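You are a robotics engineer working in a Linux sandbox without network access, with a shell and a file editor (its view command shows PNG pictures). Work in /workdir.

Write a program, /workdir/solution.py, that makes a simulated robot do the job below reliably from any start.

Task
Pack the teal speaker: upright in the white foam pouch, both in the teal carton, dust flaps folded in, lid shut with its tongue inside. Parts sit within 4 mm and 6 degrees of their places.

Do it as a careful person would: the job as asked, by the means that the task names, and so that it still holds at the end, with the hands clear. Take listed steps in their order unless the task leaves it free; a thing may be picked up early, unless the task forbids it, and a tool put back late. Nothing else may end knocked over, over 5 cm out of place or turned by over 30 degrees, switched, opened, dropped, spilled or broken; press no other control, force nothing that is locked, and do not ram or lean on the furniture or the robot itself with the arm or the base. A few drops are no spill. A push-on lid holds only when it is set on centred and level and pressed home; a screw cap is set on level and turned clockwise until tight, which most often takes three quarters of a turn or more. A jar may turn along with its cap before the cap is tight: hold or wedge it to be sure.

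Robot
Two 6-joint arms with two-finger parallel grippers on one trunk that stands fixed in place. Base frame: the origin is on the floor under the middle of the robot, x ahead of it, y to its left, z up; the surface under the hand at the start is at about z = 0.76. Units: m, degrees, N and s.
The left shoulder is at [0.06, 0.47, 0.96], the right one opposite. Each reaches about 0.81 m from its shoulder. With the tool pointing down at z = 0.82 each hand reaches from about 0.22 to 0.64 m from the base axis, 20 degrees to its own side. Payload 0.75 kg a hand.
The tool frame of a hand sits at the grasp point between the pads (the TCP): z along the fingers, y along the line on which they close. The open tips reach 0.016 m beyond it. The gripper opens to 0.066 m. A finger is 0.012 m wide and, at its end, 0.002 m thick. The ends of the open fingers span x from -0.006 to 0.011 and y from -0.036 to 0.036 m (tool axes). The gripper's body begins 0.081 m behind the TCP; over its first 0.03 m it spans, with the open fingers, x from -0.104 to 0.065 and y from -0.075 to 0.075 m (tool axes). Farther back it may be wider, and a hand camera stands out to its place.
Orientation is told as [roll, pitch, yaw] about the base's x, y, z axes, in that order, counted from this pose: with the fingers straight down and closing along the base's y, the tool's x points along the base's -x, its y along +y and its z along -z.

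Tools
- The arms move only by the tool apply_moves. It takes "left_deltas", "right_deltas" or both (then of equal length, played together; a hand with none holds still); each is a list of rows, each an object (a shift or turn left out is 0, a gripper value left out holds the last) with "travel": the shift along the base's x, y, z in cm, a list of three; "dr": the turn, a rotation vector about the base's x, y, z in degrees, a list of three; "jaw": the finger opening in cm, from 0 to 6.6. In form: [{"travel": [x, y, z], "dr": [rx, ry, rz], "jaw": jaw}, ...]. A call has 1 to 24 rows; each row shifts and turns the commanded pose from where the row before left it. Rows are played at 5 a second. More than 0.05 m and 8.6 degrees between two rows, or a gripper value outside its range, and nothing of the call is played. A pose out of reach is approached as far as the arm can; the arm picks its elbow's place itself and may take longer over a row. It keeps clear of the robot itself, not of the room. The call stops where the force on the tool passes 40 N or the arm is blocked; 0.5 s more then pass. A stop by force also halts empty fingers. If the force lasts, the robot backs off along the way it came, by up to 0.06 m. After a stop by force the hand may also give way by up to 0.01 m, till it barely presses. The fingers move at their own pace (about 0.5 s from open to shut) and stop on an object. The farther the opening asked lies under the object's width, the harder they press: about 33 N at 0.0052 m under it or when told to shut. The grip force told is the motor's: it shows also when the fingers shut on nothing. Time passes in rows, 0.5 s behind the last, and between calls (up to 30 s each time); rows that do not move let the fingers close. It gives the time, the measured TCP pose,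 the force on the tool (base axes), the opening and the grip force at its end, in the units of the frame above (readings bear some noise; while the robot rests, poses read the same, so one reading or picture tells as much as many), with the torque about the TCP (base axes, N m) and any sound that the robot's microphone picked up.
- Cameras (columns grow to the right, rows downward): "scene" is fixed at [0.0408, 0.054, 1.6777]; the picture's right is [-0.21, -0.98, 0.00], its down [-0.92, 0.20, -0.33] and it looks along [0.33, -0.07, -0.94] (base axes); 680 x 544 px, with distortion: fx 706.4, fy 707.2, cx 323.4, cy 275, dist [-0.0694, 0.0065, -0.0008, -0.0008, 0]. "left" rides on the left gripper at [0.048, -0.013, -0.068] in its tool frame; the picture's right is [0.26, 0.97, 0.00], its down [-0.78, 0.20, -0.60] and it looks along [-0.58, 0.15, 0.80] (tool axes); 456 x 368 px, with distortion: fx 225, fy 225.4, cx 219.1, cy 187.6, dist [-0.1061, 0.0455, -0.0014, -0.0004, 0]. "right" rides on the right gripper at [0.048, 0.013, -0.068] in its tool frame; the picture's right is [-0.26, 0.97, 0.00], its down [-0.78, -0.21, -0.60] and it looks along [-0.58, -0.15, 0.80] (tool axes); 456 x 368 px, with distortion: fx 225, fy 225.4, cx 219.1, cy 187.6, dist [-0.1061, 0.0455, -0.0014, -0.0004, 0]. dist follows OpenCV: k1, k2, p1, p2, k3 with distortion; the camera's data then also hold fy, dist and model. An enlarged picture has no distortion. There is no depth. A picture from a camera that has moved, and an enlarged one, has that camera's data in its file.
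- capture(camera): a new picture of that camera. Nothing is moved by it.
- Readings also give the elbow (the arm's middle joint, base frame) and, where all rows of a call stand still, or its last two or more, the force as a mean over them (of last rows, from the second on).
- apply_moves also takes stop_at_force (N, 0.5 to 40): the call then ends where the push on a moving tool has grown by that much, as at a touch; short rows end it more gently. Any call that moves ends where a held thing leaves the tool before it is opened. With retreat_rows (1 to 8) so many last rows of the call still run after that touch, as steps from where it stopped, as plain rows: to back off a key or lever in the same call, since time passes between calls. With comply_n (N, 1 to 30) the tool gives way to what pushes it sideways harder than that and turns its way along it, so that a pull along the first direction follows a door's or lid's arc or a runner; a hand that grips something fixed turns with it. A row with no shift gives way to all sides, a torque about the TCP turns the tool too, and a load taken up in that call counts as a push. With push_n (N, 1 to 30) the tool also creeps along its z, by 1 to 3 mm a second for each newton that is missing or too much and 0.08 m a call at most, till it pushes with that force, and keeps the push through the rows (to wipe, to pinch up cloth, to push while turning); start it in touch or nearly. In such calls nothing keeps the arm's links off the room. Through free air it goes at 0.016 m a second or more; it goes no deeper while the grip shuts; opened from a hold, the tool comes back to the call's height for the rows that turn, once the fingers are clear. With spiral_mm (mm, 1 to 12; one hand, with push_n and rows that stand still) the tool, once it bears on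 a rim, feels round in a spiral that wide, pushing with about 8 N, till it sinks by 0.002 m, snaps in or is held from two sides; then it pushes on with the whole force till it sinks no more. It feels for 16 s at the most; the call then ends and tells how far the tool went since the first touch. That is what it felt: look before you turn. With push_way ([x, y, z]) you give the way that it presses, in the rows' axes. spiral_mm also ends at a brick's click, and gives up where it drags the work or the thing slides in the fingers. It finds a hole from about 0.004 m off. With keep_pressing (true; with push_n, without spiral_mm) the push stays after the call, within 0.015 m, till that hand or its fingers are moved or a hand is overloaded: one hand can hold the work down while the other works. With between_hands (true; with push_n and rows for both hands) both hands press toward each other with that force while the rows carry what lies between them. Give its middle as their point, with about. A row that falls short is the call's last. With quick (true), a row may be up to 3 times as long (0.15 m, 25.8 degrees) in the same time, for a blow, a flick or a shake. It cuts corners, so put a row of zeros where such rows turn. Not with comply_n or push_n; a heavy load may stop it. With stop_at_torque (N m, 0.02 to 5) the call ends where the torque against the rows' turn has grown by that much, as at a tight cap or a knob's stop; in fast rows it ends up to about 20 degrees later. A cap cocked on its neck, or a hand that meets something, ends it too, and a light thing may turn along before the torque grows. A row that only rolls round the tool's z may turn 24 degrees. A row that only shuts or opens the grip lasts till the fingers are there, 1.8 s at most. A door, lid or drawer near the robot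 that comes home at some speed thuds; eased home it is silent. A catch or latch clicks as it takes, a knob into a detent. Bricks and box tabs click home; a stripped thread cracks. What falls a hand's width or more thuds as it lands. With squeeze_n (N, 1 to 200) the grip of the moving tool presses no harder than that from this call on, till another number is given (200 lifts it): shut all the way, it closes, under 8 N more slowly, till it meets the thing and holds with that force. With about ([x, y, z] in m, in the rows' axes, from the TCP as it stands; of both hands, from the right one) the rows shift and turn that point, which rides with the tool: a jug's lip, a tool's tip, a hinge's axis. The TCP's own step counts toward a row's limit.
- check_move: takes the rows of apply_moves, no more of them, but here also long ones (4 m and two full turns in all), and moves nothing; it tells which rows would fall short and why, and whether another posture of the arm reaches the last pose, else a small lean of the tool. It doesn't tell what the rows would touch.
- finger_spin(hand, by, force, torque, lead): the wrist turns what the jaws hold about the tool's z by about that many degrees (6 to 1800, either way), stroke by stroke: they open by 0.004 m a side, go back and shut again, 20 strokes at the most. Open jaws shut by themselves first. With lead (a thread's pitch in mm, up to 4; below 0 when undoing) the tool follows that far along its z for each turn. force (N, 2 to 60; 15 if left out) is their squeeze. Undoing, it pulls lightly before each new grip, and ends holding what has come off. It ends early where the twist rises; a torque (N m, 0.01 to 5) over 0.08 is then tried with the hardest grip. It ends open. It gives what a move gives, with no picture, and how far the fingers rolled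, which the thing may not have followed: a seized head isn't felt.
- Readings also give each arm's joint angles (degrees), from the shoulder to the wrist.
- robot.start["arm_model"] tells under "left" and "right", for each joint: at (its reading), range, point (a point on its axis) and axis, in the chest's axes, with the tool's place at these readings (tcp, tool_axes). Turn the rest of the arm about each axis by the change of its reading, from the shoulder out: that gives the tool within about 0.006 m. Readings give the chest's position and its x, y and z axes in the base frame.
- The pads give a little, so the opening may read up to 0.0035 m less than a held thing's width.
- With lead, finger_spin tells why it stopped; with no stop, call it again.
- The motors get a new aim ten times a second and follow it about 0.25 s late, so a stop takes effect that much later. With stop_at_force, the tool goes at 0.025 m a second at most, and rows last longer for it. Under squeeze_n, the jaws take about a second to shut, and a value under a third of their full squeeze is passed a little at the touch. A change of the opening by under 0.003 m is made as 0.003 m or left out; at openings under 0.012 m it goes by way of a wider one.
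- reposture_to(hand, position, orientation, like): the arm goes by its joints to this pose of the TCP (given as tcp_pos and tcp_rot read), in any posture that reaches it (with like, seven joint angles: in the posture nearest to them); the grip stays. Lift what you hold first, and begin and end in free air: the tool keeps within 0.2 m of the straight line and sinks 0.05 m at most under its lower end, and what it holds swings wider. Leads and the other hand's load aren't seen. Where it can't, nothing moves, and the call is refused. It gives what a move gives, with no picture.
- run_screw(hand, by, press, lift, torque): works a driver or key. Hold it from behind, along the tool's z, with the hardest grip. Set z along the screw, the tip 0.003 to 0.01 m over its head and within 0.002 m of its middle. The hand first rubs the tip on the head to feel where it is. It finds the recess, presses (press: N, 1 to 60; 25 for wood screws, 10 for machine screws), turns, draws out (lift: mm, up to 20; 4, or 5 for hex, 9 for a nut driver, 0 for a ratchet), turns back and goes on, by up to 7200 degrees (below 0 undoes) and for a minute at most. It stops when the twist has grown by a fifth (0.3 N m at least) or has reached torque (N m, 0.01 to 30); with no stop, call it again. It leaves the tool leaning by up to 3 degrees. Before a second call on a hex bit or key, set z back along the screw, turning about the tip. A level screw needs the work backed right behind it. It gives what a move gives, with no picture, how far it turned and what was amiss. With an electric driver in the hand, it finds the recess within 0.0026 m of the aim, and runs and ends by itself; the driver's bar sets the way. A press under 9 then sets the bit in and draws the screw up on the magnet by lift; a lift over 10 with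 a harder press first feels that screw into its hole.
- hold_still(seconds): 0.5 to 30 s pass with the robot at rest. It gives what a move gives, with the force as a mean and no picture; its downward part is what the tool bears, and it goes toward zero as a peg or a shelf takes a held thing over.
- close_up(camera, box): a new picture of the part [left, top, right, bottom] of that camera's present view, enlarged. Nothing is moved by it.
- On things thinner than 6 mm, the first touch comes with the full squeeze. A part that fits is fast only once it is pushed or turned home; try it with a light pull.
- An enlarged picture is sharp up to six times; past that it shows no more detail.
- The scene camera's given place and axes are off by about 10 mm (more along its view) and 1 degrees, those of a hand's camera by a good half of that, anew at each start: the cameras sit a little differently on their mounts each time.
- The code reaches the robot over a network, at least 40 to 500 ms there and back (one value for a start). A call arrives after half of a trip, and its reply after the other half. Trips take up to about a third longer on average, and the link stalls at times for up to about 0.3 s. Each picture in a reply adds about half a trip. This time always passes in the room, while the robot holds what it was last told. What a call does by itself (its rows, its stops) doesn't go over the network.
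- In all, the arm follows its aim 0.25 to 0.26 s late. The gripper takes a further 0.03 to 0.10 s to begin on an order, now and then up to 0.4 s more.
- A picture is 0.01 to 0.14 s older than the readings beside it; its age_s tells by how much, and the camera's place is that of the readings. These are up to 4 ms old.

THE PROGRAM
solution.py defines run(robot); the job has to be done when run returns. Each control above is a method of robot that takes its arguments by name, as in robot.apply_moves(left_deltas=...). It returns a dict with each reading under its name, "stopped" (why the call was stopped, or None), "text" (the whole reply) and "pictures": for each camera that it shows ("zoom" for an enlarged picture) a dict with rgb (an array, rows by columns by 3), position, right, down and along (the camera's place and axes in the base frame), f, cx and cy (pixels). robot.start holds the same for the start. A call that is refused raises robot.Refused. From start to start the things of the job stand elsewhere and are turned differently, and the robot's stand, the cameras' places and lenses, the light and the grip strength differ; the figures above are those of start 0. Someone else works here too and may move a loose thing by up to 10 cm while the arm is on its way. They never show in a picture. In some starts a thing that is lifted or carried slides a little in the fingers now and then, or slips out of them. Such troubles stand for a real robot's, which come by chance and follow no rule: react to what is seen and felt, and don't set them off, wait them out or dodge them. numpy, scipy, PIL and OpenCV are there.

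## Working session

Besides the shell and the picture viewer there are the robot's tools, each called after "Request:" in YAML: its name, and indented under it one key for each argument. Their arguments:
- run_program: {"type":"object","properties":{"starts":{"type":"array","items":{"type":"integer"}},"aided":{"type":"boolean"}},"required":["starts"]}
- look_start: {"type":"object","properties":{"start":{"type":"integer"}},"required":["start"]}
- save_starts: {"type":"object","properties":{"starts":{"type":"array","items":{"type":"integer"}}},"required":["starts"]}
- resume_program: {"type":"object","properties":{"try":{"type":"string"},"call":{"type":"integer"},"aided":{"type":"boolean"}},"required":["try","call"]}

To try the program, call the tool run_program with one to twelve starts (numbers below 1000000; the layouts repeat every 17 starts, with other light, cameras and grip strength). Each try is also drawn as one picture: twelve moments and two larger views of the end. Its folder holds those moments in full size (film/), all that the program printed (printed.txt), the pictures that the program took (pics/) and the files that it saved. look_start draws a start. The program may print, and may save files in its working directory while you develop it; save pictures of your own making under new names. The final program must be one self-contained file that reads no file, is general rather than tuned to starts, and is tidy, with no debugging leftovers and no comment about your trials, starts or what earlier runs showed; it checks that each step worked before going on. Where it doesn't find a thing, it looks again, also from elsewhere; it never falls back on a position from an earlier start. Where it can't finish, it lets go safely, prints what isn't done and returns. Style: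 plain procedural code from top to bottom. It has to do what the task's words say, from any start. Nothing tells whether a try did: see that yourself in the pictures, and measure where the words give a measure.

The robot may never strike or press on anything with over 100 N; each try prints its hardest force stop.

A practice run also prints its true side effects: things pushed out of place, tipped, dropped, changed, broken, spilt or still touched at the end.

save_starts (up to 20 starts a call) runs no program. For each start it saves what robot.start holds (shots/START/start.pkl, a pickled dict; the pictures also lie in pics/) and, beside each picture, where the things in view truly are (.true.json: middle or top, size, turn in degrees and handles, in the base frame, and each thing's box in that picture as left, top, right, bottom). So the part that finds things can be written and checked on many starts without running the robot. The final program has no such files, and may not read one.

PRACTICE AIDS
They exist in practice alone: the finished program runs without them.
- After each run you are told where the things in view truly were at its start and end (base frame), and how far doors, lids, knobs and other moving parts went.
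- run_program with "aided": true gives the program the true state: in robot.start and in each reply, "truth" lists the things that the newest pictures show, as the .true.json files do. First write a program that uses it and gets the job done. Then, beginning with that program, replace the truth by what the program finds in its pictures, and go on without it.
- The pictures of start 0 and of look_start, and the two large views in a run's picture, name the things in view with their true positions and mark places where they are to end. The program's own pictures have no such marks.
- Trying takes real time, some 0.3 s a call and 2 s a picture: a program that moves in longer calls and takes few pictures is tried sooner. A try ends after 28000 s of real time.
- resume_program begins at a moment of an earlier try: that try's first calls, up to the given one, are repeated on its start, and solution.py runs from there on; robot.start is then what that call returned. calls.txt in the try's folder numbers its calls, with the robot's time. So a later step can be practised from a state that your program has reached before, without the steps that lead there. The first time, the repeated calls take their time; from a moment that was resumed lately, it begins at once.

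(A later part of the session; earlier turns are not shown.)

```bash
    view_from_above(arm, things, name, yaw_of(thing['pose'] @ inv(hold) @ frame(DOWN)), doubt=0.03)
    move(arm, [over(entry + 0.015, 16)], jaw=OPENING[name])
    for _ in range(3):
        look(arm, things, name, doubt=0.008, needed=name != 'carton')
        above = over(entry, 10)
        move(arm, [above], step=0.015)
        settle(arm, above, TIP, within=0.0007 if name == 'pouch' else 0.002)
        if lower(arm, above, over(0, 8), TIP):
            break
    else:
        raise Trouble('the fingers do not get round the %s' % name)
    settle(arm, over(0, 8), TIP, within=0.0015 if name == 'pouch' else 0.003, below=0.003)
    set_jaw(arm, 0, squeeze_n=3 if name == 'pouch' and not thing['contents'] else 25)
    arm.update(held=thing, hold=inv(hand(arm)) @ thing['pose'])
    thing.update(pose=None, touches=thing['touches'] + 1)
    if name == 'pouch' and thing['contents']:
        reshape(thing, [0.92])
    move(arm, [lifted(arm, hand(arm), 0.02)], step=0.012)
    if has_lost_load(arm):
        raise Trouble('the %s is not in the fingers' % name)


def let_go(arm):
    """Ease the grip, open the fingers a little and rise; returns the load's last pose."""
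    thing, pose = arm['held'], hand(arm) @ arm['hold']
    if thing['name'] != 'carton':
        set_jaw(arm, 0, squeeze_n=3)
        reshape(thing, FIRST_FORM[thing['name']])
    set_jaw(arm, RELEASE[thing['name']])
    arm['held'] = None
    move(arm, [lifted(arm, hand(arm), apply(hand(arm), TIP)[2] - TABLE + 0.04)], step=0.015)
    return pose


def load_at(arm, pose, lean):
    return within_reach(arm, pose @ inv(arm['hold']), arm['hold'][:3, 3], lean * DEG)


def set_down(arm, things, place):
    """Stand the load on the bench."""
    thing = arm['held']
    travel(arm, things, load_at(arm, shift(z=0.02) @ place, 10), (0.02, *CARRY_HEIGHTS))
    measure_hold(arm, things, hand_picture(arm, np.zeros((0, 3)))[0])
    move(arm, [load_at(arm, shift(z=-0.001) @ place, 3)], step=0.008, touching=True)
    pose = let_go(arm)
    thing['pose'] = frame(rz(yaw_of(pose)), [*pose[:2, 3], TABLE])
    view_from_above(arm, things, thing['name'])


def side_view(arm, things, container, H):
    """The pose beside H from which the camera best fixes a container's place, past the load."""
    thing, points, found = things[container], obstacles(things), []
    for aside, back, height in itertools.product((-0.115, -0.085, 0.085, 0.115), (-0.005, 0.025), (0.11, 0.15, 0.19)):
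        V = lifted(arm, frame(p=H[:3, :2] @ [back, aside] * [1, 1, 0]) @ H, height)
        if reaches(arm, V) and room_for(arm, points, V) > 0.012:
            T = inv(V @ arm['mount']) @ thing['pose']
            edges = outline(thing['mesh'], T, in_hand(arm), step=0.005)
            seen = is_strong(edges) & in_view(arm['lens'], pixels(arm['lens'], apply(T, edges['P'])), 12)
            rows = np.c_[edges['N'][:, :2], np.cross(edges['P'], edges['N'])[:, 2] / 0.03][seen]
            firmness = np.linalg.eigvalsh(rows.T @ rows)[0]
            found.append((np.sqrt(abs(firmness)) - tilt_of(V @ inv(H)) / (15 * DEG) - 8 * height, V))
    if not found:
        raise Trouble('there is no view of the %s' % container)
    return max(found, key=lambda entry: entry[0])[1]


def put_into(arm, things, container):
    """Lower the load into a container till the fingertips are at the rim, and let it go."""
    thing, target, rim = arm['held'], things[container], HEIGHT[container]
    place = way_into([arm], things, thing['name'], container)[3]
    if place is None:
        raise Trouble('the %s arm does not reach the %s' % (arm['side'], container))
    flip = inv(target['pose']) @ place

    def at(height, lean):
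        return load_at(arm, target['pose'] @ flip @ shift(z=height), lean)

    def deepest():
        tips = apply(inv(arm['hold']), TIP + [(-0.005, 0, 0), (0.005, 0, 0)])
        return at(rim + 0.004 - tips[:, 2].min(), 3)

    travel(arm, things, side_view(arm, things, container, at(rim + 0.018, 15)), CARRY_HEIGHTS)
    look(arm, things, container, doubt=0.025)
    travel(arm, things, at(rim + 0.018, 15), CARRY_HEIGHTS)
    for _ in range(3):
        look(arm, things, container, doubt=0.004, needed=False)
        foot, above = arm['hold'][:3, 3], at(rim + 0.008, 8)
        move(arm, [above])
        settle(arm, above, foot, within=0.0012)
        if lower(arm, above, at(rim - 0.012, 6), foot):
            break
    else:
        raise Trouble('the %s does not enter the %s' % (thing['name'], container))
    target['touches'] += 1
    if not lower(arm, at(rim - 0.012, 6), shift(z=0.004) @ deepest(), foot):
        raise Trouble('the %s sticks in the %s' % (thing['name'], container))
    look(arm, things, container, doubt=0.004, needed=False)
    settle(arm, deepest(), arm['hold'][:3, 3], within=0.001)
    let_go(arm)
    thing['pose'] = target['pose'] @ flip @ shift(z=SEAT)
    check_seat(arm, things, thing['name'], container)


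def check_seat(arm, things, name, container):
    """See that a thing sits in its container; from then on it counts as a part of it."""
    thing, target = things[name], things[container]
    seat = inv(target['pose']) @ thing['pose']
    thing['pose'] = None
    pic, T = view_from_above(arm, things, container)
    others = [*in_hand(arm), moved(target['mesh'], T)]
    U, _, quality = fit(pic, BUILD[name], T @ seat, thing['form'], others, STANDING + FORM_SPREAD[name], 0.004,
                        lambda edges: (edges['high'] >= TEAL) & (edges['P'][:, 2] > HEIGHT[name] - 0.01))
    if quality < 0.5:
        raise Trouble('the %s is not seen in the %s' % (name, container))
    seat = inv(T) @ U
    target['contents'] += [moved(mesh, seat) for mesh in (thing['mesh'], *thing['contents'])]
    target['seat'] = seat
    del things[name]


E
cat > src/h_fold.py <<'E'
# ---------------------------------------------------------------- shutting the carton
# The carton stands with its front towards the left arm. The right arm works from behind it.
# Places in this part are in the carton's frame.

LAP = 0.012                      # how far a fingertip reaches past the free edge that it pushes
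STROKE_GAP = 0.036
TUCK_LEAN = 38 * DEG             # the back of a finger then stands nearly upright
TUCK_FROM, TUCK_TO = np.array([0, 0.048, 0.135]), np.array([0, 0.0305, 0.122])
SHUT = 2.5 * DEG


def tips_at(place, point, yaw=0, lean=0):
    """The hand's pose with its fingertips at a point, turned by yaw and leaned to the carton's front."""
    return place @ frame(rx(-lean) @ rz(yaw) @ DOWN, point) @ frame(p=-TIP)


def on_lid(radius, angle, over=0):
    return np.array([0, *LID_HINGE]) + rx(angle) @ [0, radius, over]


def follow(arm, poses, **options):
    """Pass through some poses, one to a row, while touching the carton."""
    poses = [within_reach(arm, H, TIP, 15 * DEG) for H in poses]
    drive(arm, [joints_for(arm, H) for H in poses], touching=True, **options)


def approach(arm, things, H, away, jaw):
    """Go to the pose H by way of a pose that far away from it."""
    H = within_reach(arm, H, TIP, 15 * DEG)
    travel(arm, things, lifted(arm, shift(*away) @ H, 0), OVER_ALL + np.array([0, 0.03, 0.06]), jaw=jaw)
    move(arm, [H], step=0.02)
    settle(arm, H, TIP, within=0.0025, below=0.003)


def expect(carton, **angles):
    """Note the angles, in degrees, that the folds should have now."""
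    folds = carton['form'].copy()
    for part, angle in angles.items():
        folds[{'flaps': list(FLAPS), 'lid': LID, 'tongue': TONGUE}[part]] = angle * DEG
    reshape(carton, folds)
    carton['touches'] += 1


def fold_flap(arm, things, part):
    """Get behind a dust flap with the inside of one finger, lift it over and press it down."""
    carton, end = things['carton'], (1, -1)[part]
    start = max(carton['form'][part] + 3 * DEG, np.pi / 2)
    way = [(FLAP_LENGTH * np.cos(a), FLAP_LENGTH * np.sin(a) - LAP - 0.01 * (a - np.pi / 2))
           for a in np.arange(start, np.pi / 2, -7.5 * DEG)]
    way += [(FLAP_LENGTH - LAP) * np.array([np.cos(a), np.sin(a)]) for a in np.linspace(np.pi / 2, 0, 13)]
    way = [(way[0][0] - 0.008, way[0][1]), *way]
    poses = [tips_at(carton['pose'], [end * (FLAP_HINGE[0] - inward - STROKE_GAP / 2), -0.004, FLAP_HINGE[1] + up],
                     -np.pi / 2) for inward, up in way]
    approach(arm, things, poses[0], (0, 0, 0.04), STROKE_GAP)
    follow(arm, poses[1:], rest=3)


def raise_lid(arm, things):
    """Pinch the tongue and swing the lid up by it.

    This also opens the tongue's crease, so that the tongue will press on the front wall and hold the lid.
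    """
    carton = things['carton']
    angles = np.arange(carton['form'][LID], 84 * DEG, -4 * DEG)
    poses = [tips_at(carton['pose'], on_lid(LID_LENGTH, a) + [0, 0, 0.002], lean=max(0, 125 * DEG - a))
             for a in angles]
    approach(arm, things, poses[0], (0, 0, 0.035), STROKE_GAP)
    set_jaw(arm, 0, squeeze_n=10)
    follow(arm, poses[1:], rest=10)
    set_jaw(arm, 0.05)
    expect(carton, lid=105, tongue=52)
    move(arm, [drawn_back(arm, 0.05)])


def pusher_pose(place, angle):
    return tips_at(place, on_lid(0.048, angle, 0.005), np.pi / 2, -60 * DEG)


def push_lid(arm, angle):
    """Take the shut fingers along the lid's arc to that angle."""
    angles = np.linspace(arm['at'], angle, int(abs(arm['at'] - angle) / (4 * DEG)) + 2)[1:]
    follow(arm, [pusher_pose(arm['carton'], a) for a in angles])
    arm['at'] = angle


def get_behind_lid(arm, things):
    """Bring the pushing hand to the outside of the lid; it keeps its own measure of the carton."""
    carton = things['carton']
    pose, form = carton['pose'], carton['form']
    view_from_above(arm, things, 'carton', yaw_of(pose) + np.pi / 2, doubt=0.03)
    arm.update(carton=carton['pose'], at=max(form[LID] + 14 * DEG, 45 * DEG))
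    approach(arm, things, pusher_pose(arm['carton'], arm['at']), (0, -0.06, 0.025), 0.0)
    carton['pose'] = pose
    reshape(carton, form)


def lower_lid(front, rear, things):
    """Hold both dust flaps down while the lid comes over them; sprung up, they would jam it."""
    def holding(y, rise):
        return tips_at(things['carton']['pose'], [0, y, 0.1205 + rise], -np.pi / 2, 60 * DEG)

    approach(front, things, holding(0.015, 0.032), (0, 0.085, 0.03), WIDE)
    move(front, [holding(0.015, 0)], step=0.012, touching=True)
    push_lid(rear, 46 * DEG)
    expect(things['carton'], flaps=5, lid=46)
    move(front, [holding(0.05, 0.008), holding(0.08, 0.012), holding(0.11, 0.05)], step=0.015)


def tucking(things, point):
    return tips_at(things['carton']['pose'], point, lean=TUCK_LEAN)


def watch_lid(front, things, doubt=0.006):
    """Look from the tucking hand; returns the lid's angle and the fingertips' place."""
    _, T = look(front, things, 'carton', doubt, [0.01, 0.01, 0.003, 0.01, 0.01, 0.05])
    things['carton']['pose'] = hand(front) @ front['mount'] @ T
    return things['carton']['form'][LID], apply(inv(front['mount'] @ T), TIP)


def tuck_tongue(front, rear, things):
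    """Bend the tongue in with the back of a finger, and lower the lid till the tongue is behind the wall."""
    move(front, [tucking(things, TUCK_FROM)], step=0.012)
    settle(front, tucking(things, TUCK_FROM), TIP, within=0.0015, below=0.002)
    move(front, [tucking(things, TUCK_TO + [0, 0.001, 0.001])], step=0.004, touching=True)
    for _ in range(4):
        lid, tips = watch_lid(front, things)
        miss = TUCK_TO - tips
        if abs(miss[1]) < 0.0012 and abs(miss[2]) < 0.003:
            break
        settle(front, tucking(things, tips + miss * [0, 1, 1]), TIP, below=0.002)
    for _ in range(3):
        push_lid(rear, max(rear['at'] - lid + 5 * DEG, -12 * DEG))
        expect(things['carton'], lid=7, tongue=100)
        lid = watch_lid(front, things)[0]
        if lid < 10 * DEG:
            break
    move(front, [tucking(things, TUCK_FROM + [0, 0.008, 0.004])], step=0.008)
    return lid


def shut_lid(front, rear, things):
    """Tuck the tongue in and press the lid home, till it stays shut."""
    carton, held_at = things['carton'], 26 * DEG
    push_lid(rear, held_at)
    expect(carton, lid=min(26, carton['form'][LID] / DEG))
    travel(front, things, tucking(things, TUCK_FROM + [0, 0.015, 0.012]), (0.16, OVER_ALL), jaw=0.0, squeeze_n=10)
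    lid = watch_lid(front, things, doubt=0.012)[0]
    if lid > 45 * DEG:
        raise Trouble('the lid does not come down')
    for attempt in range(4):
        if lid > 12 * DEG:
            if lid > 28 * DEG or attempt == 0 and lid < 23 * DEG:
                held_at -= np.clip(lid - 25 * DEG, -6 * DEG, 8 * DEG)
            push_lid(rear, held_at)
            lid = tuck_tongue(front, rear, things)
            push_lid(rear, max(rear['at'] - lid - 5 * DEG, -14 * DEG))
        else:
            push_lid(rear, -(8 + 2 * attempt) * DEG)
        push_lid(rear, held_at)
        expect(carton, lid=0, tongue=88)
        front['robot'].hold_still(seconds=3)
        lid = watch_lid(front, things)[0]
        if lid < SHUT:
            return
    raise Trouble('the lid does not stay shut')


def shut_carton(arms, things):
    """Make the folds that are still to be made, and look at the carton after each."""
    (front, rear), carton = arms, things['carton']
    for _ in range(3):
        flaps = [part for part in FLAPS if carton['form'][part] > 70 * DEG]
        if not flaps or carton['form'][LID] < 75 * DEG:
            break
        for part in flaps:
            fold_flap(front, things, part)
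        expect(carton, flaps=42)
        view_from_above(front, things, 'carton', yaw_of(carton['pose']))
    else:
        raise Trouble('the dust flaps do not stay folded')
    if carton['form'][LID] > 120 * DEG:
        raise_lid(front, things)
        view_from_above(front, things, 'carton', yaw_of(carton['pose']))
        if carton['form'][LID] > 120 * DEG:
            raise Trouble('the lid was not raised')
    park(front)
    get_behind_lid(rear, things)
    if carton['form'][LID] > 58 * DEG:
        lower_lid(front, rear, things)
    shut_lid(front, rear, things)


E
cat > src/z_run.py <<'E'
# ---------------------------------------------------------------- the job

def distance(arm, thing):
    return norm((thing['pose'][:3, 3] - arm['shoulder'])[:2])


def make_ready(arms, arm, things):
    """Clear the way for an arm, and calibrate it if this is its first turn."""
    for other in arms:
        if other is not arm:
            park(other)
    if not arm['ready']:
        names = [name for name in things if name != 'speaker' and things[name]['pose'] is not None]
        get_ready(arm, things, min(names, key=lambda name: distance(arm, things[name]) - 0.15 * (name == 'pouch')))


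def withdraw(arms):
    """Open the fingers that hold nothing, or only the carton's card, and park both hands."""
    for arm in arms:
        drive(arm, [], touching=True)
        if has_lost_load(arm):
            reshape(arm['held'], FIRST_FORM[arm['held']['name']])
            arm['held'] = None
        if arm['held'] and arm['held']['name'] == 'carton':
            move(arm, [shift(z=TABLE - apply(hand(arm), lowest_point(arm))[2]) @ hand(arm)], step=0.01, touching=True)
            arm['held'] = None
        if not arm['held'] and arm['gap'] < 0.01:
            set_jaw(arm, 0.014)
        park(arm)
        if not arm['held'] and arm['gap'] < 0.06:
            set_jaw(arm, WIDE, squeeze_n=200)


def take_stock(robot, arms, things, bench):
    """Find every thing that no hand holds; the first look of a hand shows the scene camera's error."""
    withdraw(arms)
    pic = robot.capture(camera='scene')['pictures']['scene']
    view = shift(*bench['error']) @ camera_of(pic)
    for thing in things.values():
        if all(arm['held'] is not thing for arm in arms):
            pose = find_on_bench(robot, 'scene', pic, view, thing)
            thing.update(pose=find_by_hand(arms, thing) if pose is None else pose, touches=thing['touches'] + 1)
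    if bench['area'] is None:
        area, sighted = work_area(pic, things), things['pouch']['pose']
        make_ready(arms, min(arms, key=lambda arm: distance(arm, things['pouch'])), things)
        error = (things['pouch']['pose'] - sighted)[:2, 3]
        for name in ('speaker', 'carton'):
            things[name]['pose'] = shift(*error) @ things[name]['pose']
        bench.update(area=area + error, error=error)


def carry(arms, things, name, arm, hold, goal):
    """Bring a thing into a container or to a place."""
    make_ready(arms, arm, things)
    if not arm['held']:
        pick(arm, things, name, hold)
    if isinstance(goal, str):
        put_into(arm, things, goal)
    else:
        set_down(arm, things, goal)


def stand_carton(arms, things, area):
    """Stand the loaded carton where both arms can work on its lid."""
    carton, place = things['carton'], shift(max(0.35, area[0, 0] + 0.07), 0.10, TABLE)
    for _ in range(3):
        off = to_six(inv(place) @ carton['pose'])
        if norm(off[:2]) < 0.035 and abs(off[5]) < 12 * DEG or carton['form'][LID] < 120 * DEG:
            break
        way = best_way(grips(arms, things, 'carton'), obstacles({}), [place], (0.02, 0))
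        way = way if way[1] else way_aside(arms, things, area, 'carton')
        if way[1] is None:
            raise Trouble('no arm can move the carton')
        carry(arms, things, 'carton', *way[1:])
    for arm in arms[::-1]:
        make_ready(arms, arm, things)
    view_from_above(arms[0], things, 'carton', yaw_of(carton['pose']), doubt=0.03)


def give_up(arms, things, area):
    """Set down what a hand still holds, and tell what is not done."""
    for arm in arms:
        if arm['held'] and not has_lost_load(arm):
            place = way_aside([arm], things, area, arm['held']['name'])[3]
            if place is not None:
                set_down(arm, things, place)


def run(robot):
    arms, things = [new_arm(robot, side) for side in ('left', 'right')], new_things()
    bench, done = dict(area=None, error=np.zeros(2)), False
    for _ in range(8):
        try:
            take_stock(robot, arms, things, bench)
            for _ in range(6):
                if transfers(things):
                    carry(arms, things, *next_move(arms, things, bench['area']))
            if transfers(things):
                raise Trouble('the things were moved about to no end')
            stand_carton(arms, things, bench['area'])
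            shut_carton(arms, things)
            done = True
            break
        except (Trouble, robot.Refused) as trouble:
            print('Going on from a new look:', trouble)
    try:
        give_up(arms, things, bench['area'])
        withdraw(arms)
    except (Trouble, robot.Refused) as trouble:
        print('The hands are not clear:', trouble)
    if not done:
        undone = ['the %s is not in the %s' % pair for pair in transfers(things)]
        print('Not done: ' + ', '.join(undone + ['the carton is not shut']))
E
sed -i "s/^FLIPS = .*//" src/f_plan.py
python3 - <<'E'
p='/workdir/src/b_shapes.py'; s=open(p).read()
s=s.replace("WIDE = 0.066\n","WIDE = 0.066\nFLIPS = (np.eye(4), frame(rz(np.pi)))\n")
open(p,'w').write(s)
p='/workdir/src/d_arm.py'; s=open(p).read()
s=s.replace("views=[], held=None,","views=[], ready=False, held=None,")
open(p,'w').write(s)
E
sh dev/build.sh; python3 dev/plan_test.py
```

```text
0 [ 0.25 -0.19  0.49  0.24]  | spe>pou r p10 c1.5 | pou>car l p20 c5.3 [0.1s]
1 [ 0.33 -0.24  0.52  0.21]  | spe>pou r p0 c2.0 | pou>car l p20 c2.7 [0.1s]
2 [ 0.22 -0.24  0.51  0.11]  | spe>(0.24,+0.07,-90) l p20 | spe>pou r p0 c1.5 | pou>car r p0 c2.0 [3.1s]
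3 [ 0.24 -0.28  0.49  0.19]  | spe>pou r p10 c2.1 | pou>(0.27,-0.05,90) r p10 | pou>car l p0 c0.3 [0.5s]
4 [ 0.26 -0.24  0.51  0.23]  | spe>pou r p10 c2.7 | pou>(0.29,+0.01,90) r p10 | pou>car l p0 c0.7 [0.4s]
5 [ 0.29 -0.22  0.51  0.22]  | spe>pou r p10 c2.6 | pou>(0.35,-0.05,150) r p0 | pou>car l p10 c1.9 [0.6s]
6 [ 0.29 -0.25  0.56  0.21]  | spe>pou r p0 c0.5 | pou>(0.32,-0.04,90) r p0 | pou>car l p0 c1.1 [0.4s]
7 [ 0.23 -0.15  0.49  0.18]  | spe>pou r p20 c5.6 | pou>(0.29,-0.08,150) r p20 | pou>car l p10 c1.4 [0.4s]
8 [ 0.23 -0.23  0.5   0.26]  | spe>pou r p10 c2.1 | pou>(0.27,-0.02,-90) r p0 | pou>car l p0 c0.0 [0.4s]
9 [ 0.25 -0.21  0.5   0.16]  | spe>pou r p0 c0.4 | pou>(0.28,-0.02,90) r p0 | pou>car l p0 c0.6 [0.4s]
10 [ 0.29 -0.2   0.51  0.24]  | spe>pou r p10 c1.7 | pou>(0.32,-0.03,-90) r p0 | pou>car l p0 c0.1 [0.4s]
11 [ 0.24 -0.21  0.5   0.16]  | spe>pou r p10 c1.8 | pou>(0.27,+0.00,90) r p10 | pou>car l p0 c0.4 [0.5s]
12 [ 0.23 -0.25  0.49  0.25]  | spe>pou r p0 c1.6 | pou>car l p10 c1.6 [0.0s]
13 [ 0.33 -0.23  0.54  0.21]  | spe>pou r p10 c2.4 | pou>car l p20 c2.4 [0.1s]
14 [ 0.28 -0.25  0.48  0.24]  | spe>pou r p10 c2.2 | pou>(0.31,-0.02,90) r p0 | pou>car l p0 c0.1 [0.3s]
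15 [ 0.3  -0.15  0.55  0.18]  | pou>(0.35,-0.06,150) r p0 | spe>pou r p20 c3.9 | pou>car l p10 c1.5 [0.8s]
16 [ 0.23 -0.22  0.49  0.21]  | spe>pou r p20 c5.8 | pou>(0.26,+0.03,-90) r p20 | pou>car l p0 c0.2 [0.3s]
```

```bash
cd /workdir && wc -l src/*.py dev/*.py
```

```text
    87 src/a_base.py
   115 src/b_shapes.py
   218 src/c_vision.py
   197 src/d_arm.py
   248 src/e_look.py
   135 src/f_plan.py
   158 src/g_carry.py
   192 src/h_fold.py
   113 src/z_run.py
    51 dev/ba.py
    81 dev/dbg.py
    37 dev/exp.py
    27 dev/fing.py
     7 dev/fing2.py
    29 dev/kin.py
    90 dev/lib.py
  1150 dev/main_old.py
   105 dev/mock.py
     5 dev/mock_sol.py
    12 dev/mont.py
    18 dev/off.py
    27 dev/plan_test.py
    14 dev/probe_an.py
    15 dev/sol_fold1.py
    17 dev/t1.py
    13 dev/topview.py
   189 dev/vis.py
  3350 total
```

```bash
cd /workdir && cat src/a_base.py src/b_shapes.py src/c_vision.py
```

```text
"""Pack the teal speaker into the foam pouch and the teal carton, and shut the carton.

The things are found by fitting their outlines to pictures. Each hand calibrates itself
from its own camera before it touches anything, and every step is checked by a new look.
Poses are 4x4 matrices, lengths are in metres and angles in radians.
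"""
import itertools

import cv2
import numpy as np
from numpy.linalg import inv, norm
from scipy.optimize import least_squares
from scipy.spatial.transform import Rotation

DEG = np.pi / 180
TABLE = 0.76


class Trouble(Exception):
    """A step did not go as meant; the job goes on from a new look at the bench."""


# ---------------------------------------------------------------- geometry

def rx(a):
    c, s = np.cos(a), np.sin(a)
    return np.array([[1, 0, 0], [0, c, -s], [0, s, c]])


def ry(a):
    c, s = np.cos(a), np.sin(a)
    return np.array([[c, 0, s], [0, 1, 0], [-s, 0, c]])


def rz(a):
    c, s = np.cos(a), np.sin(a)
    return np.array([[c, -s, 0], [s, c, 0], [0, 0, 1]])


def frame(R=np.eye(3), p=(0, 0, 0)):
    T = np.eye(4)
    T[:3, :3], T[:3, 3] = R, p
    return T


def shift(x=0, y=0, z=0):
    return frame(p=(x, y, z))


def apply(T, points):
    return np.asarray(points) @ T[:3, :3].T + T[:3, 3]


def unit(v):
    return v / np.maximum(norm(v, axis=-1, keepdims=True), 1e-12)


def turn(vector):
    return Rotation.from_rotvec(vector).as_matrix()


def from_six(x):
    return frame(turn(x[3:]), x[:3])


def to_six(T):
    return np.r_[T[:3, 3], Rotation.from_matrix(T[:3, :3]).as_rotvec()]


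def blend(A, B, u):
    step = to_six(inv(A) @ B)
    return A @ from_six(u * step)


def yaw_of(T):
    return np.arctan2(T[1, 0] - T[0, 1], T[0, 0] + T[1, 1])


def tilt_of(T):
    return np.arccos(np.clip(T[2, 2], -1, 1))


def levelled(T, height):
    """The pose stood upright about the point at that height on its axis."""
    return frame(rz(yaw_of(T)), apply(T, [0, 0, height]) - [0, 0, height])


# ---------------------------------------------------------------- shapes
# A mesh has vertices V, triangles F, their colours C and edges E (two vertices, two
# triangles). A thing's frame lies in the middle of its foot, with x along its length.
# Its 'form' holds what can change in its shape: the carton's folds, the foam's width.

NOTHING, DARK, SHADE, TEAL, WHITE = range(5)
HEIGHT = {'speaker': 0.085, 'pouch': 0.090, 'carton': 0.117}
HALF_SIZE = {'speaker': (0.0435, 0.026), 'pouch': (0.0504, 0.031), 'carton': (0.0565, 0.035)}
FLAP_HINGE, FLAP_LENGTH = (0.0555, 0.116), 0.038
LID_HINGE, LID_LENGTH, TONGUE_LENGTH = (-0.034, 0.118), 0.0667, 0.016
FLAPS, LID, TONGUE = (0, 1), 2, 3                    # the folds: flap at +x, flap at -x, lid, tongue
OPEN_FOLDS = np.array([132, 132, 143, 100]) * DEG
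TIP = np.array([0.0036, 0, 0.016])                   # middle of the fingertips, tool axes
WIDE = 0.066
FLIPS = (np.eye(4), frame(rz(np.pi)))


def loft(loops, colours, T=np.eye(4)):
    """A closed mesh through loops of points; colours are: first cap, each band, last cap."""
    n, last = len(loops[0]), (len(loops) - 1) * len(loops[0])
    faces = [(0, i + 1, i, colours[0]) for i in range(1, n - 1)]
    faces += [(last, last + i, last + i + 1, colours[-1]) for i in range(1, n - 1)]
    for k, i in itertools.product(range(len(loops) - 1), range(n)):
        a, b = k * n + i, k * n + (i + 1) % n
        faces += [(a, b, b + n, colours[k + 1]), (a, b + n, a + n, colours[k + 1])]
    V, F, C = apply(T, np.concatenate(loops)), np.array(faces)[:, :3], np.array(faces)[:, 3]
    if np.linalg.det(V[F]).sum() < 0:
        F = F[:, ::-1]
    sides = {}
    for f, corners in enumerate(F):
        for i in range(3):
            sides.setdefault(tuple(sorted((corners[i], corners[i - 1]))), []).append(f)
    return dict(V=V, F=F, C=C, E=np.array([ends + tuple(f) for ends, f in sides.items()]))


def join(meshes):
    nv = np.cumsum([0] + [len(m['V']) for m in meshes])
    nf = np.cumsum([0] + [len(m['F']) for m in meshes])
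    return dict(V=np.concatenate([m['V'] for m in meshes]),
                C=np.concatenate([m['C'] for m in meshes]),
                F=np.concatenate([m['F'] + v for m, v in zip(meshes, nv)]),
                E=np.concatenate([m['E'] + [v, v, f, f] for m, v, f in zip(meshes, nv, nf)]))


def moved(mesh, T):
    return dict(mesh, V=apply(T, mesh['V']))


def rect(x0, x1, y0, y1):
    return [(x0, y0), (x1, y0), (x1, y1), (x0, y1)]


def rounded(a, b, r, z, n=4):
    return [(sx * (a - r) + r * np.cos(u + k * np.pi / 2), sy * (b - r) + r * np.sin(u + k * np.pi / 2), z)
            for k, (sx, sy) in enumerate([(1, 1), (-1, 1), (-1, -1), (1, -1)])
            for u in np.linspace(0, np.pi / 2, n)]


def slab(outline, z0, z1, colours, T=np.eye(4)):
    return loft([[(x, y, z) for x, y in outline] for z in (z0, z1)], colours, T)


def speaker_mesh(form=()):
    a, b, h, r = HALF_SIZE['speaker'][0], 0.0252, HEIGHT['speaker'], 0.0062
    levels = [(r - r * np.sin(u), r - r * np.cos(u)) for u in np.linspace(0.12, np.pi / 2, 4)]
    levels += [(inset, h - z) for inset, z in levels[::-1]]
    body = loft([rounded(a - i, b - i, r - i, z) for i, z in levels], [TEAL] * 9)
    grille = loft([rounded(0.0392, 0.0378, 0.004, y, 3) for y in (0.023, 0.0268)], [DARK] * 3,
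                  frame(rx(np.pi / 2), [0, 0, 0.042]))
    knob = slab([(0.0104 * np.cos(u) - 0.0121, 0.0104 * np.sin(u)) for u in np.arange(16) * np.pi / 8],
                h, 0.0953, [DARK] * 3)
    key = slab(rect(0.0098, 0.0254, -0.0058, 0.0058), h, 0.0867, [DARK] * 3)
    return join([body, grille, knob, key])


def pouch_mesh(form):
    (a, b), h, r, w = HALF_SIZE['pouch'], HEIGHT['pouch'], 0.0077, 0.0031
    return loft([rounded(a, b, r, 0), rounded(a, b, r, h), rounded(a - w, b - w, r - w, h),
                 rounded(a - w, b - w, r - w, w)], [WHITE, WHITE, WHITE, SHADE, SHADE], np.diag([1, *form, 1, 1]))


def carton_mesh(folds):
    """The carton with its flaps, lid and tongue; a lowered lid darkens what is under it."""
    (a, b), h, w, band, up = HALF_SIZE['carton'], HEIGHT['carton'], 0.0015, 0.096, rx(np.pi / 2)
    shade, teal, white = (SHADE, TEAL, WHITE) if folds[LID] > 60 * DEG else (DARK, DARK, DARK)
    flaps, body = [], [slab(rect(-a, a, -b, b), 0, w, [DARK, DARK, shade])]
    for end, fold in zip((1, -1), folds):
        wall = frame(rz((end + 1) * np.pi / 2) @ up)
        body.append(slab(rect(-a, a, 0, band), b - w, b, [shade, SHADE, WHITE], wall))
        body.append(slab(rect(-a, a, band, h), b - w, b, [shade, SHADE, TEAL], wall))
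        body.append(slab(rect(-b, b, 0, FLAP_HINGE[1]), a - w, a + 1e-5, [shade, TEAL, TEAL],
                         frame(rz(end * np.pi / 2) @ up)))
        flap = [(0, -0.033), (-end * FLAP_LENGTH, -0.0297), (-end * FLAP_LENGTH, 0.020), (0, 0.0335)]
        flaps.append(slab(flap, -w / 2, w / 2, [white, white, teal],
                          frame(ry(end * fold), [end * FLAP_HINGE[0], 0, FLAP_HINGE[1]])))
    hinge = frame(rx(folds[LID]), [0, *LID_HINGE])
    lid = slab(rect(-a, a, 0, LID_LENGTH - w / 2), -w / 2, w / 2, [white, WHITE, TEAL], hinge)
    half = [(0.0545, 0), (0.0545, TONGUE_LENGTH / 2), (0.048, TONGUE_LENGTH)]
    tongue = slab(half + [(-x, y) for x, y in half[::-1]], -w / 2, w / 2, [white, WHITE, WHITE],
                  hinge @ frame(rx(-folds[TONGUE]), [0, LID_LENGTH, 0]))
    return join([*body, *flaps, lid, tongue])


def fingers_mesh(form):
    sections = [(0.016, rect(-0.0014, 0.0086, -0.0002, 0.0016)),
                (-0.038, rect(-0.0222, 0.018, 0.0059, 0.0291)),
                (-0.060, rect(-0.030, 0.026, 0.008, 0.032))]
    return join([loft([[(x, side * (form[0] / 2 + y), z) for x, y in outline] for z, outline in sections],
                      [DARK] * 4) for side in (1, -1)])


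BUILD = {'speaker': speaker_mesh, 'pouch': pouch_mesh, 'carton': carton_mesh}
FIRST_FORM = {'speaker': np.zeros(0), 'pouch': np.ones(1), 'carton': OPEN_FOLDS}


# ---------------------------------------------------------------- vision
# Poses and meshes in this part are in the camera's frame.

def camera_of(pic):
    x = unit(np.asarray(pic['right']))
    z = unit(pic['along'] - x * (x @ pic['along']))
    return frame(np.stack([x, np.cross(z, x), z], 1), pic['position'])


def pixels(pic, P):
    z = np.maximum(P[..., 2], 1e-3)
    x, y = P[..., 0] / z, P[..., 1] / z
    if 'dist' in pic:
        k1, k2, p1, p2, k3 = pic['dist']
        r2 = np.minimum(x * x + y * y, 3)
        g = 1 + r2 * (k1 + r2 * (k2 + r2 * k3))
        x, y = (x * g + 2 * p1 * x * y + p2 * (r2 + 2 * x * x),
                y * g + p1 * (r2 + 2 * y * y) + 2 * p2 * x * y)
    return np.stack([pic['f'] * x + pic['cx'], pic.get('fy', pic['f']) * y + pic['cy']], -1)


def in_view(pic, uv, margin=4):
    return ((uv > margin) & (uv < np.array(pic['rgb'].shape[1::-1]) - 1 - margin)).all(-1)


def channels(pic):
    """Whiteness, tealness and log brightness of a picture."""
    if 'channels' not in pic:
        rgb = cv2.GaussianBlur(pic['rgb'].astype(np.float32), (0, 0), 0.8) / 255
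        teal = np.clip(rgb[..., 1:].min(2) - rgb[..., 0], 0, 1) * 1.6
        pic['channels'] = np.stack([rgb.min(2), teal, np.log(rgb.mean(2) + 0.1)], -1)
    return pic['channels']


def sample(image, uv):
    rows = np.float32(uv).reshape(-1, uv.shape[-2], 2)
    values = [cv2.remap(image, part, None, cv2.INTER_LINEAR, borderMode=cv2.BORDER_REPLICATE)
              for part in np.array_split(rows, 1 + len(rows) // 30000)]
    return np.concatenate(values).reshape(uv.shape[:-1] + image.shape[2:])


def first_hit(mesh, rays):
    """How far along each ray the mesh is met (in ray lengths), and its colour there."""
    corners = mesh['V'][mesh['F']]
    volume = np.linalg.det(corners)
    front = volume < 0
    corners = corners[front]
    a, b, c = (np.float32(rays) @ np.float32(np.cross(corners[:, i], corners[:, i - 1]).T) for i in range(3))
    nearness = np.where((a >= 0) & (b >= 0) & (c >= 0), (a + b + c) / -volume[front], 0)
    best = nearness.max(1)
    return 1 / np.maximum(best, 1e-6), np.where(best > 0, mesh['C'][front][nearness.argmax(1)], NOTHING)


def pick_rows(table, keep):
    return {key: column[keep] for key, column in table.items()}


def outline(mesh, T, others=(), step=0.003):
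    """The visible edge points P of a mesh at pose T, in the mesh's own frame.

    Each lies at the share u between two vertices. The normal N points from the colour 'low' to
    the colour 'high'.
    """
    mesh = moved(mesh, T)
    V, E, C = mesh['V'], mesh['E'], mesh['C']
    front = np.linalg.det(V[mesh['F']]) < 0
    one, two = front[E[:, 2]], front[E[:, 3]]
    E = E[(one != two) | (one & two & (C[E[:, 2]] != C[E[:, 3]]))]
    start, span = V[E[:, 0]], V[E[:, 1]] - V[E[:, 0]]
    count = np.round(norm(np.cross(unit(start), span), axis=1) / step + 0.15).astype(int)
    k = np.repeat(np.arange(len(E)), count)
    u = (np.concatenate([np.arange(n) for n in count]) + 0.5) / count[k]
    P = start[k] + u[:, None] * span[k]
    N = unit(np.cross(P, span[k]))
    depth, colour = first_hit(join([mesh, *others]), np.concatenate([P + 0.0006 * N, P - 0.0006 * N, P]))
    hidden = (1 - depth.reshape(3, -1)) * norm(P, axis=1)
    a, b, _ = colour.reshape(3, -1)
    keep = (a != b) & (hidden[2] < 0.0015) & (hidden.max(0) < 0.008) & (P[:, 2] > 0.02)
    N = np.where((a > b)[:, None], N, -N)
    return pick_rows(dict(P=apply(inv(T), P), N=N @ T[:3, :3], high=np.maximum(a, b), low=np.minimum(a, b),
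                          ends=E[k, :2], u=u[:, None]), keep)


def is_strong(edges):
    """Which edge points have a bright colour against a dark one, or teal against any."""
    high, low = edges['high'], edges['low']
    return (high == TEAL) | (low == TEAL) | ((high > DARK) & (low <= DARK))


def contrast(edges, rise):
    """The rise across each edge point in the channels that tell its two colours apart."""
    high, low = edges['high'][:, None], edges['low'][:, None]
    return np.select([high == TEAL, low == TEAL, high == DARK],
                     [rise[..., 1], rise[..., 0] - rise[..., 1], np.abs(rise[..., 2])], rise[..., 0])


def on_screen(pic, T, edges):
    P = apply(T, edges['P'])
    uv = pixels(pic, P)
    along = unit(pixels(pic, P + 1e-4 * np.cross(unit(P), edges['N'] @ T[:3, :3].T)) - uv)
    return uv, np.stack([along[:, 1], -along[:, 0]], 1)


def match_edges(pic, T, edges, reach):
    """For each edge point, the picture's edge within reach pixels: its place, normal and weight."""
    uv, n = on_screen(pic, T, edges)
    each = np.arange(len(uv))
    s = np.arange(-int(reach) - 3.0, int(reach) + 4)
    line = uv[:, None] + s[None, :, None] * n[:, None]
    profile = sum(sample(channels(pic), line + k * (n[:, None, ::-1] * [1, -1])) for k in (-1.5, 0, 1.5)) / 3
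    rise = contrast(edges, profile[:, 2:] - profile[:, :-2])
    peak = (rise[:, 1:-1] >= rise[:, 2:]) & (rise[:, 1:-1] >= rise[:, :-2])
    j = (peak * np.minimum(rise[:, 1:-1], 0.25 + 0.1 * rise[:, 1:-1]) * np.exp(-0.7 * (s[2:-2] / reach) ** 2)).argmax(1)
    a, b, c = (rise[each, j + k] for k in range(3))
    offset = s[j + 2] + np.clip(0.5 * (a - c) / np.minimum(a - 2 * b + c, -1e-6), -0.5, 0.5)
    weight = np.clip((b - 0.015) / 0.08, 0, 1) * peak[each, j] * in_view(pic, uv)
    weight *= np.where((edges['high'] == WHITE) & (edges['low'] == SHADE), 0.5, 1)
    return uv + offset[:, None] * n, n, weight


def fit(pic, build, T, form, others, spread, reach=0.008, use=None):
    """Refine a pose and a form by the picture's edges; spread tells how far each may change.

    Returns both, and the share of the visible outline that the picture bears out.
    """
    middle = frame(p=build(form)['V'].mean(0))
    before, after, x = T @ middle, inv(middle), np.r_[np.zeros(6), form]
    start, prior = x, np.diag(np.asarray(spread) ** -2.0)
    scale = pic['f'] / norm(before[:3, 3])
    for width in np.geomspace(reach, 0.0008, 7):
        width = max(width * scale, 2.5)
        mesh = build(form)
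        edges = outline(mesh, T, others)
        edges = pick_rows(edges, use(edges) if use else edges['high'] > DARK)
        if len(edges['P']) < 10:
            return T, form, 0
        goal, n, weight = match_edges(pic, T, edges, width)
        bends = np.zeros((*edges['P'].shape, len(form)))
        for k, change in enumerate(np.eye(len(form))):
            slope = ((build(form + 1e-4 * change)['V'] - mesh['V']) / 1e-4)[edges['ends']]
            bends[..., k] = slope[:, 0] + edges['u'] * (slope[:, 1] - slope[:, 0])

        def miss(x):
            P = apply(before @ from_six(x[:6]) @ after, edges['P'] + bends @ (x[6:] - form))
            return ((pixels(pic, P) - goal) * n).sum(1)

        for part in (0.6, 0.4, 0.3, 0.25):
            r = miss(x)
            J = np.stack([miss(x + 1e-5 * v) - r for v in np.eye(len(x))], 1) / 1e-5
            w = weight / (1 + (r / (part * width)) ** 2) ** 2 / (0.6 * width) ** 2
            x = x - np.linalg.solve(J.T @ (J * w[:, None]) + prior, J.T @ (w * r) + prior @ (x - start))
        good = (np.abs(miss(x)) < max(1.5, 0.0008 * scale)) & (weight > 0.2)
        T, form = before @ from_six(x[:6]) @ after, x[6:]
    counted = in_view(pic, goal) & (True if use else is_strong(edges))
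    return T, form, (good & counted).sum() / max(counted.sum(), 30)


def support(pic, mesh, T, others, shifts):
    """How well the picture shows each strong edge point in view, from -1 to 1, for each shift."""
    edges = outline(mesh, T, others, step=0.006)
    edges = pick_rows(edges, is_strong(edges))
    if len(edges['P']) < 4:
        return np.zeros((1, len(shifts)))
    across = on_screen(pic, T, edges)[1][:, None] * max(1.5, 0.0025 * pic['f'] / norm(T[:3, 3]))
    uv = pixels(pic, apply(T, edges['P'])[:, None] + shifts)
    rise = sample(channels(pic), uv + across) - sample(channels(pic), uv - across)
    return np.clip(contrast(edges, rise) / 0.25, -1, 1) * in_view(pic, uv)


def search(pic, mesh, T, shifts, yaws, others=()):
    """The best of some shifts and turns about the pose T, as (score, pose)."""
    found = []
    for yaw in yaws:
        score = support(pic, mesh, T @ frame(rz(yaw)), others, shifts @ T[:3, :3].T).mean(0)
        found.append((score.max(), T @ frame(rz(yaw), shifts[score.argmax()])))
    return max(found, key=lambda entry: entry[0])


def search_folds(pic, T, folds, others):
    """Try all angles of each of the carton's folds in turn for the best match of teal and white."""
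    rays = apply(T, [0, -0.02, HEIGHT['carton']]) + grid(0.12, 0.003) @ rz(0.3)
    rays = rays[in_view(pic, pixels(pic, rays))]
    white, teal, _ = sample(channels(pic), pixels(pic, rays)[None])[0].T
    gain = {TEAL: np.clip((teal - 0.6 * white - 0.1) / 0.1, -1, 1), WHITE: np.clip((white - 0.35) / 0.1, -1, 1)}
    behind, colour_behind = first_hit(join(others), rays)

    def score(trial):
        depth, colour = first_hit(moved(carton_mesh(trial), T), rays)
        colour = np.where(depth < behind, colour, colour_behind)
        return sum(gain[c][colour == c].sum() for c in gain) - 20 * min(norm(trial - folds), 0.5)

    for part in (LID, *FLAPS, TONGUE, LID):
        trials = np.tile(folds, (33, 1))
        trials[:, part] = np.linspace(0, OPEN_FOLDS[part] + 12 * DEG, len(trials))
        folds = max([folds, *trials], key=score)
    return folds


def grid(span, step, axes=2):
    line = np.arange(-span, span + step / 2, step)
    return np.stack(np.meshgrid(line, line, line if axes == 3 else 0), -1).reshape(-1, 3)


def enlarge(robot, name, lens, points, margin=6):
    """An enlarged picture round some points, or None if they are out of the camera's view."""
    size = np.array(lens['rgb'].shape[1::-1])
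    uv = pixels(lens, points)
    low, high = np.maximum(uv.min(0) - margin, 0), np.minimum(uv.max(0) + margin, size)
    if (high - low).min() < 20:
        return None
    return robot.close_up(camera=name, box=[int(v) for v in (*low, *high)])['pictures']['zoom']


def padded(mesh, pad):
    """The corners of a box round the mesh."""
    return np.array(list(itertools.product(*zip(mesh['V'].min(0) - pad, mesh['V'].max(0) + pad))))
```

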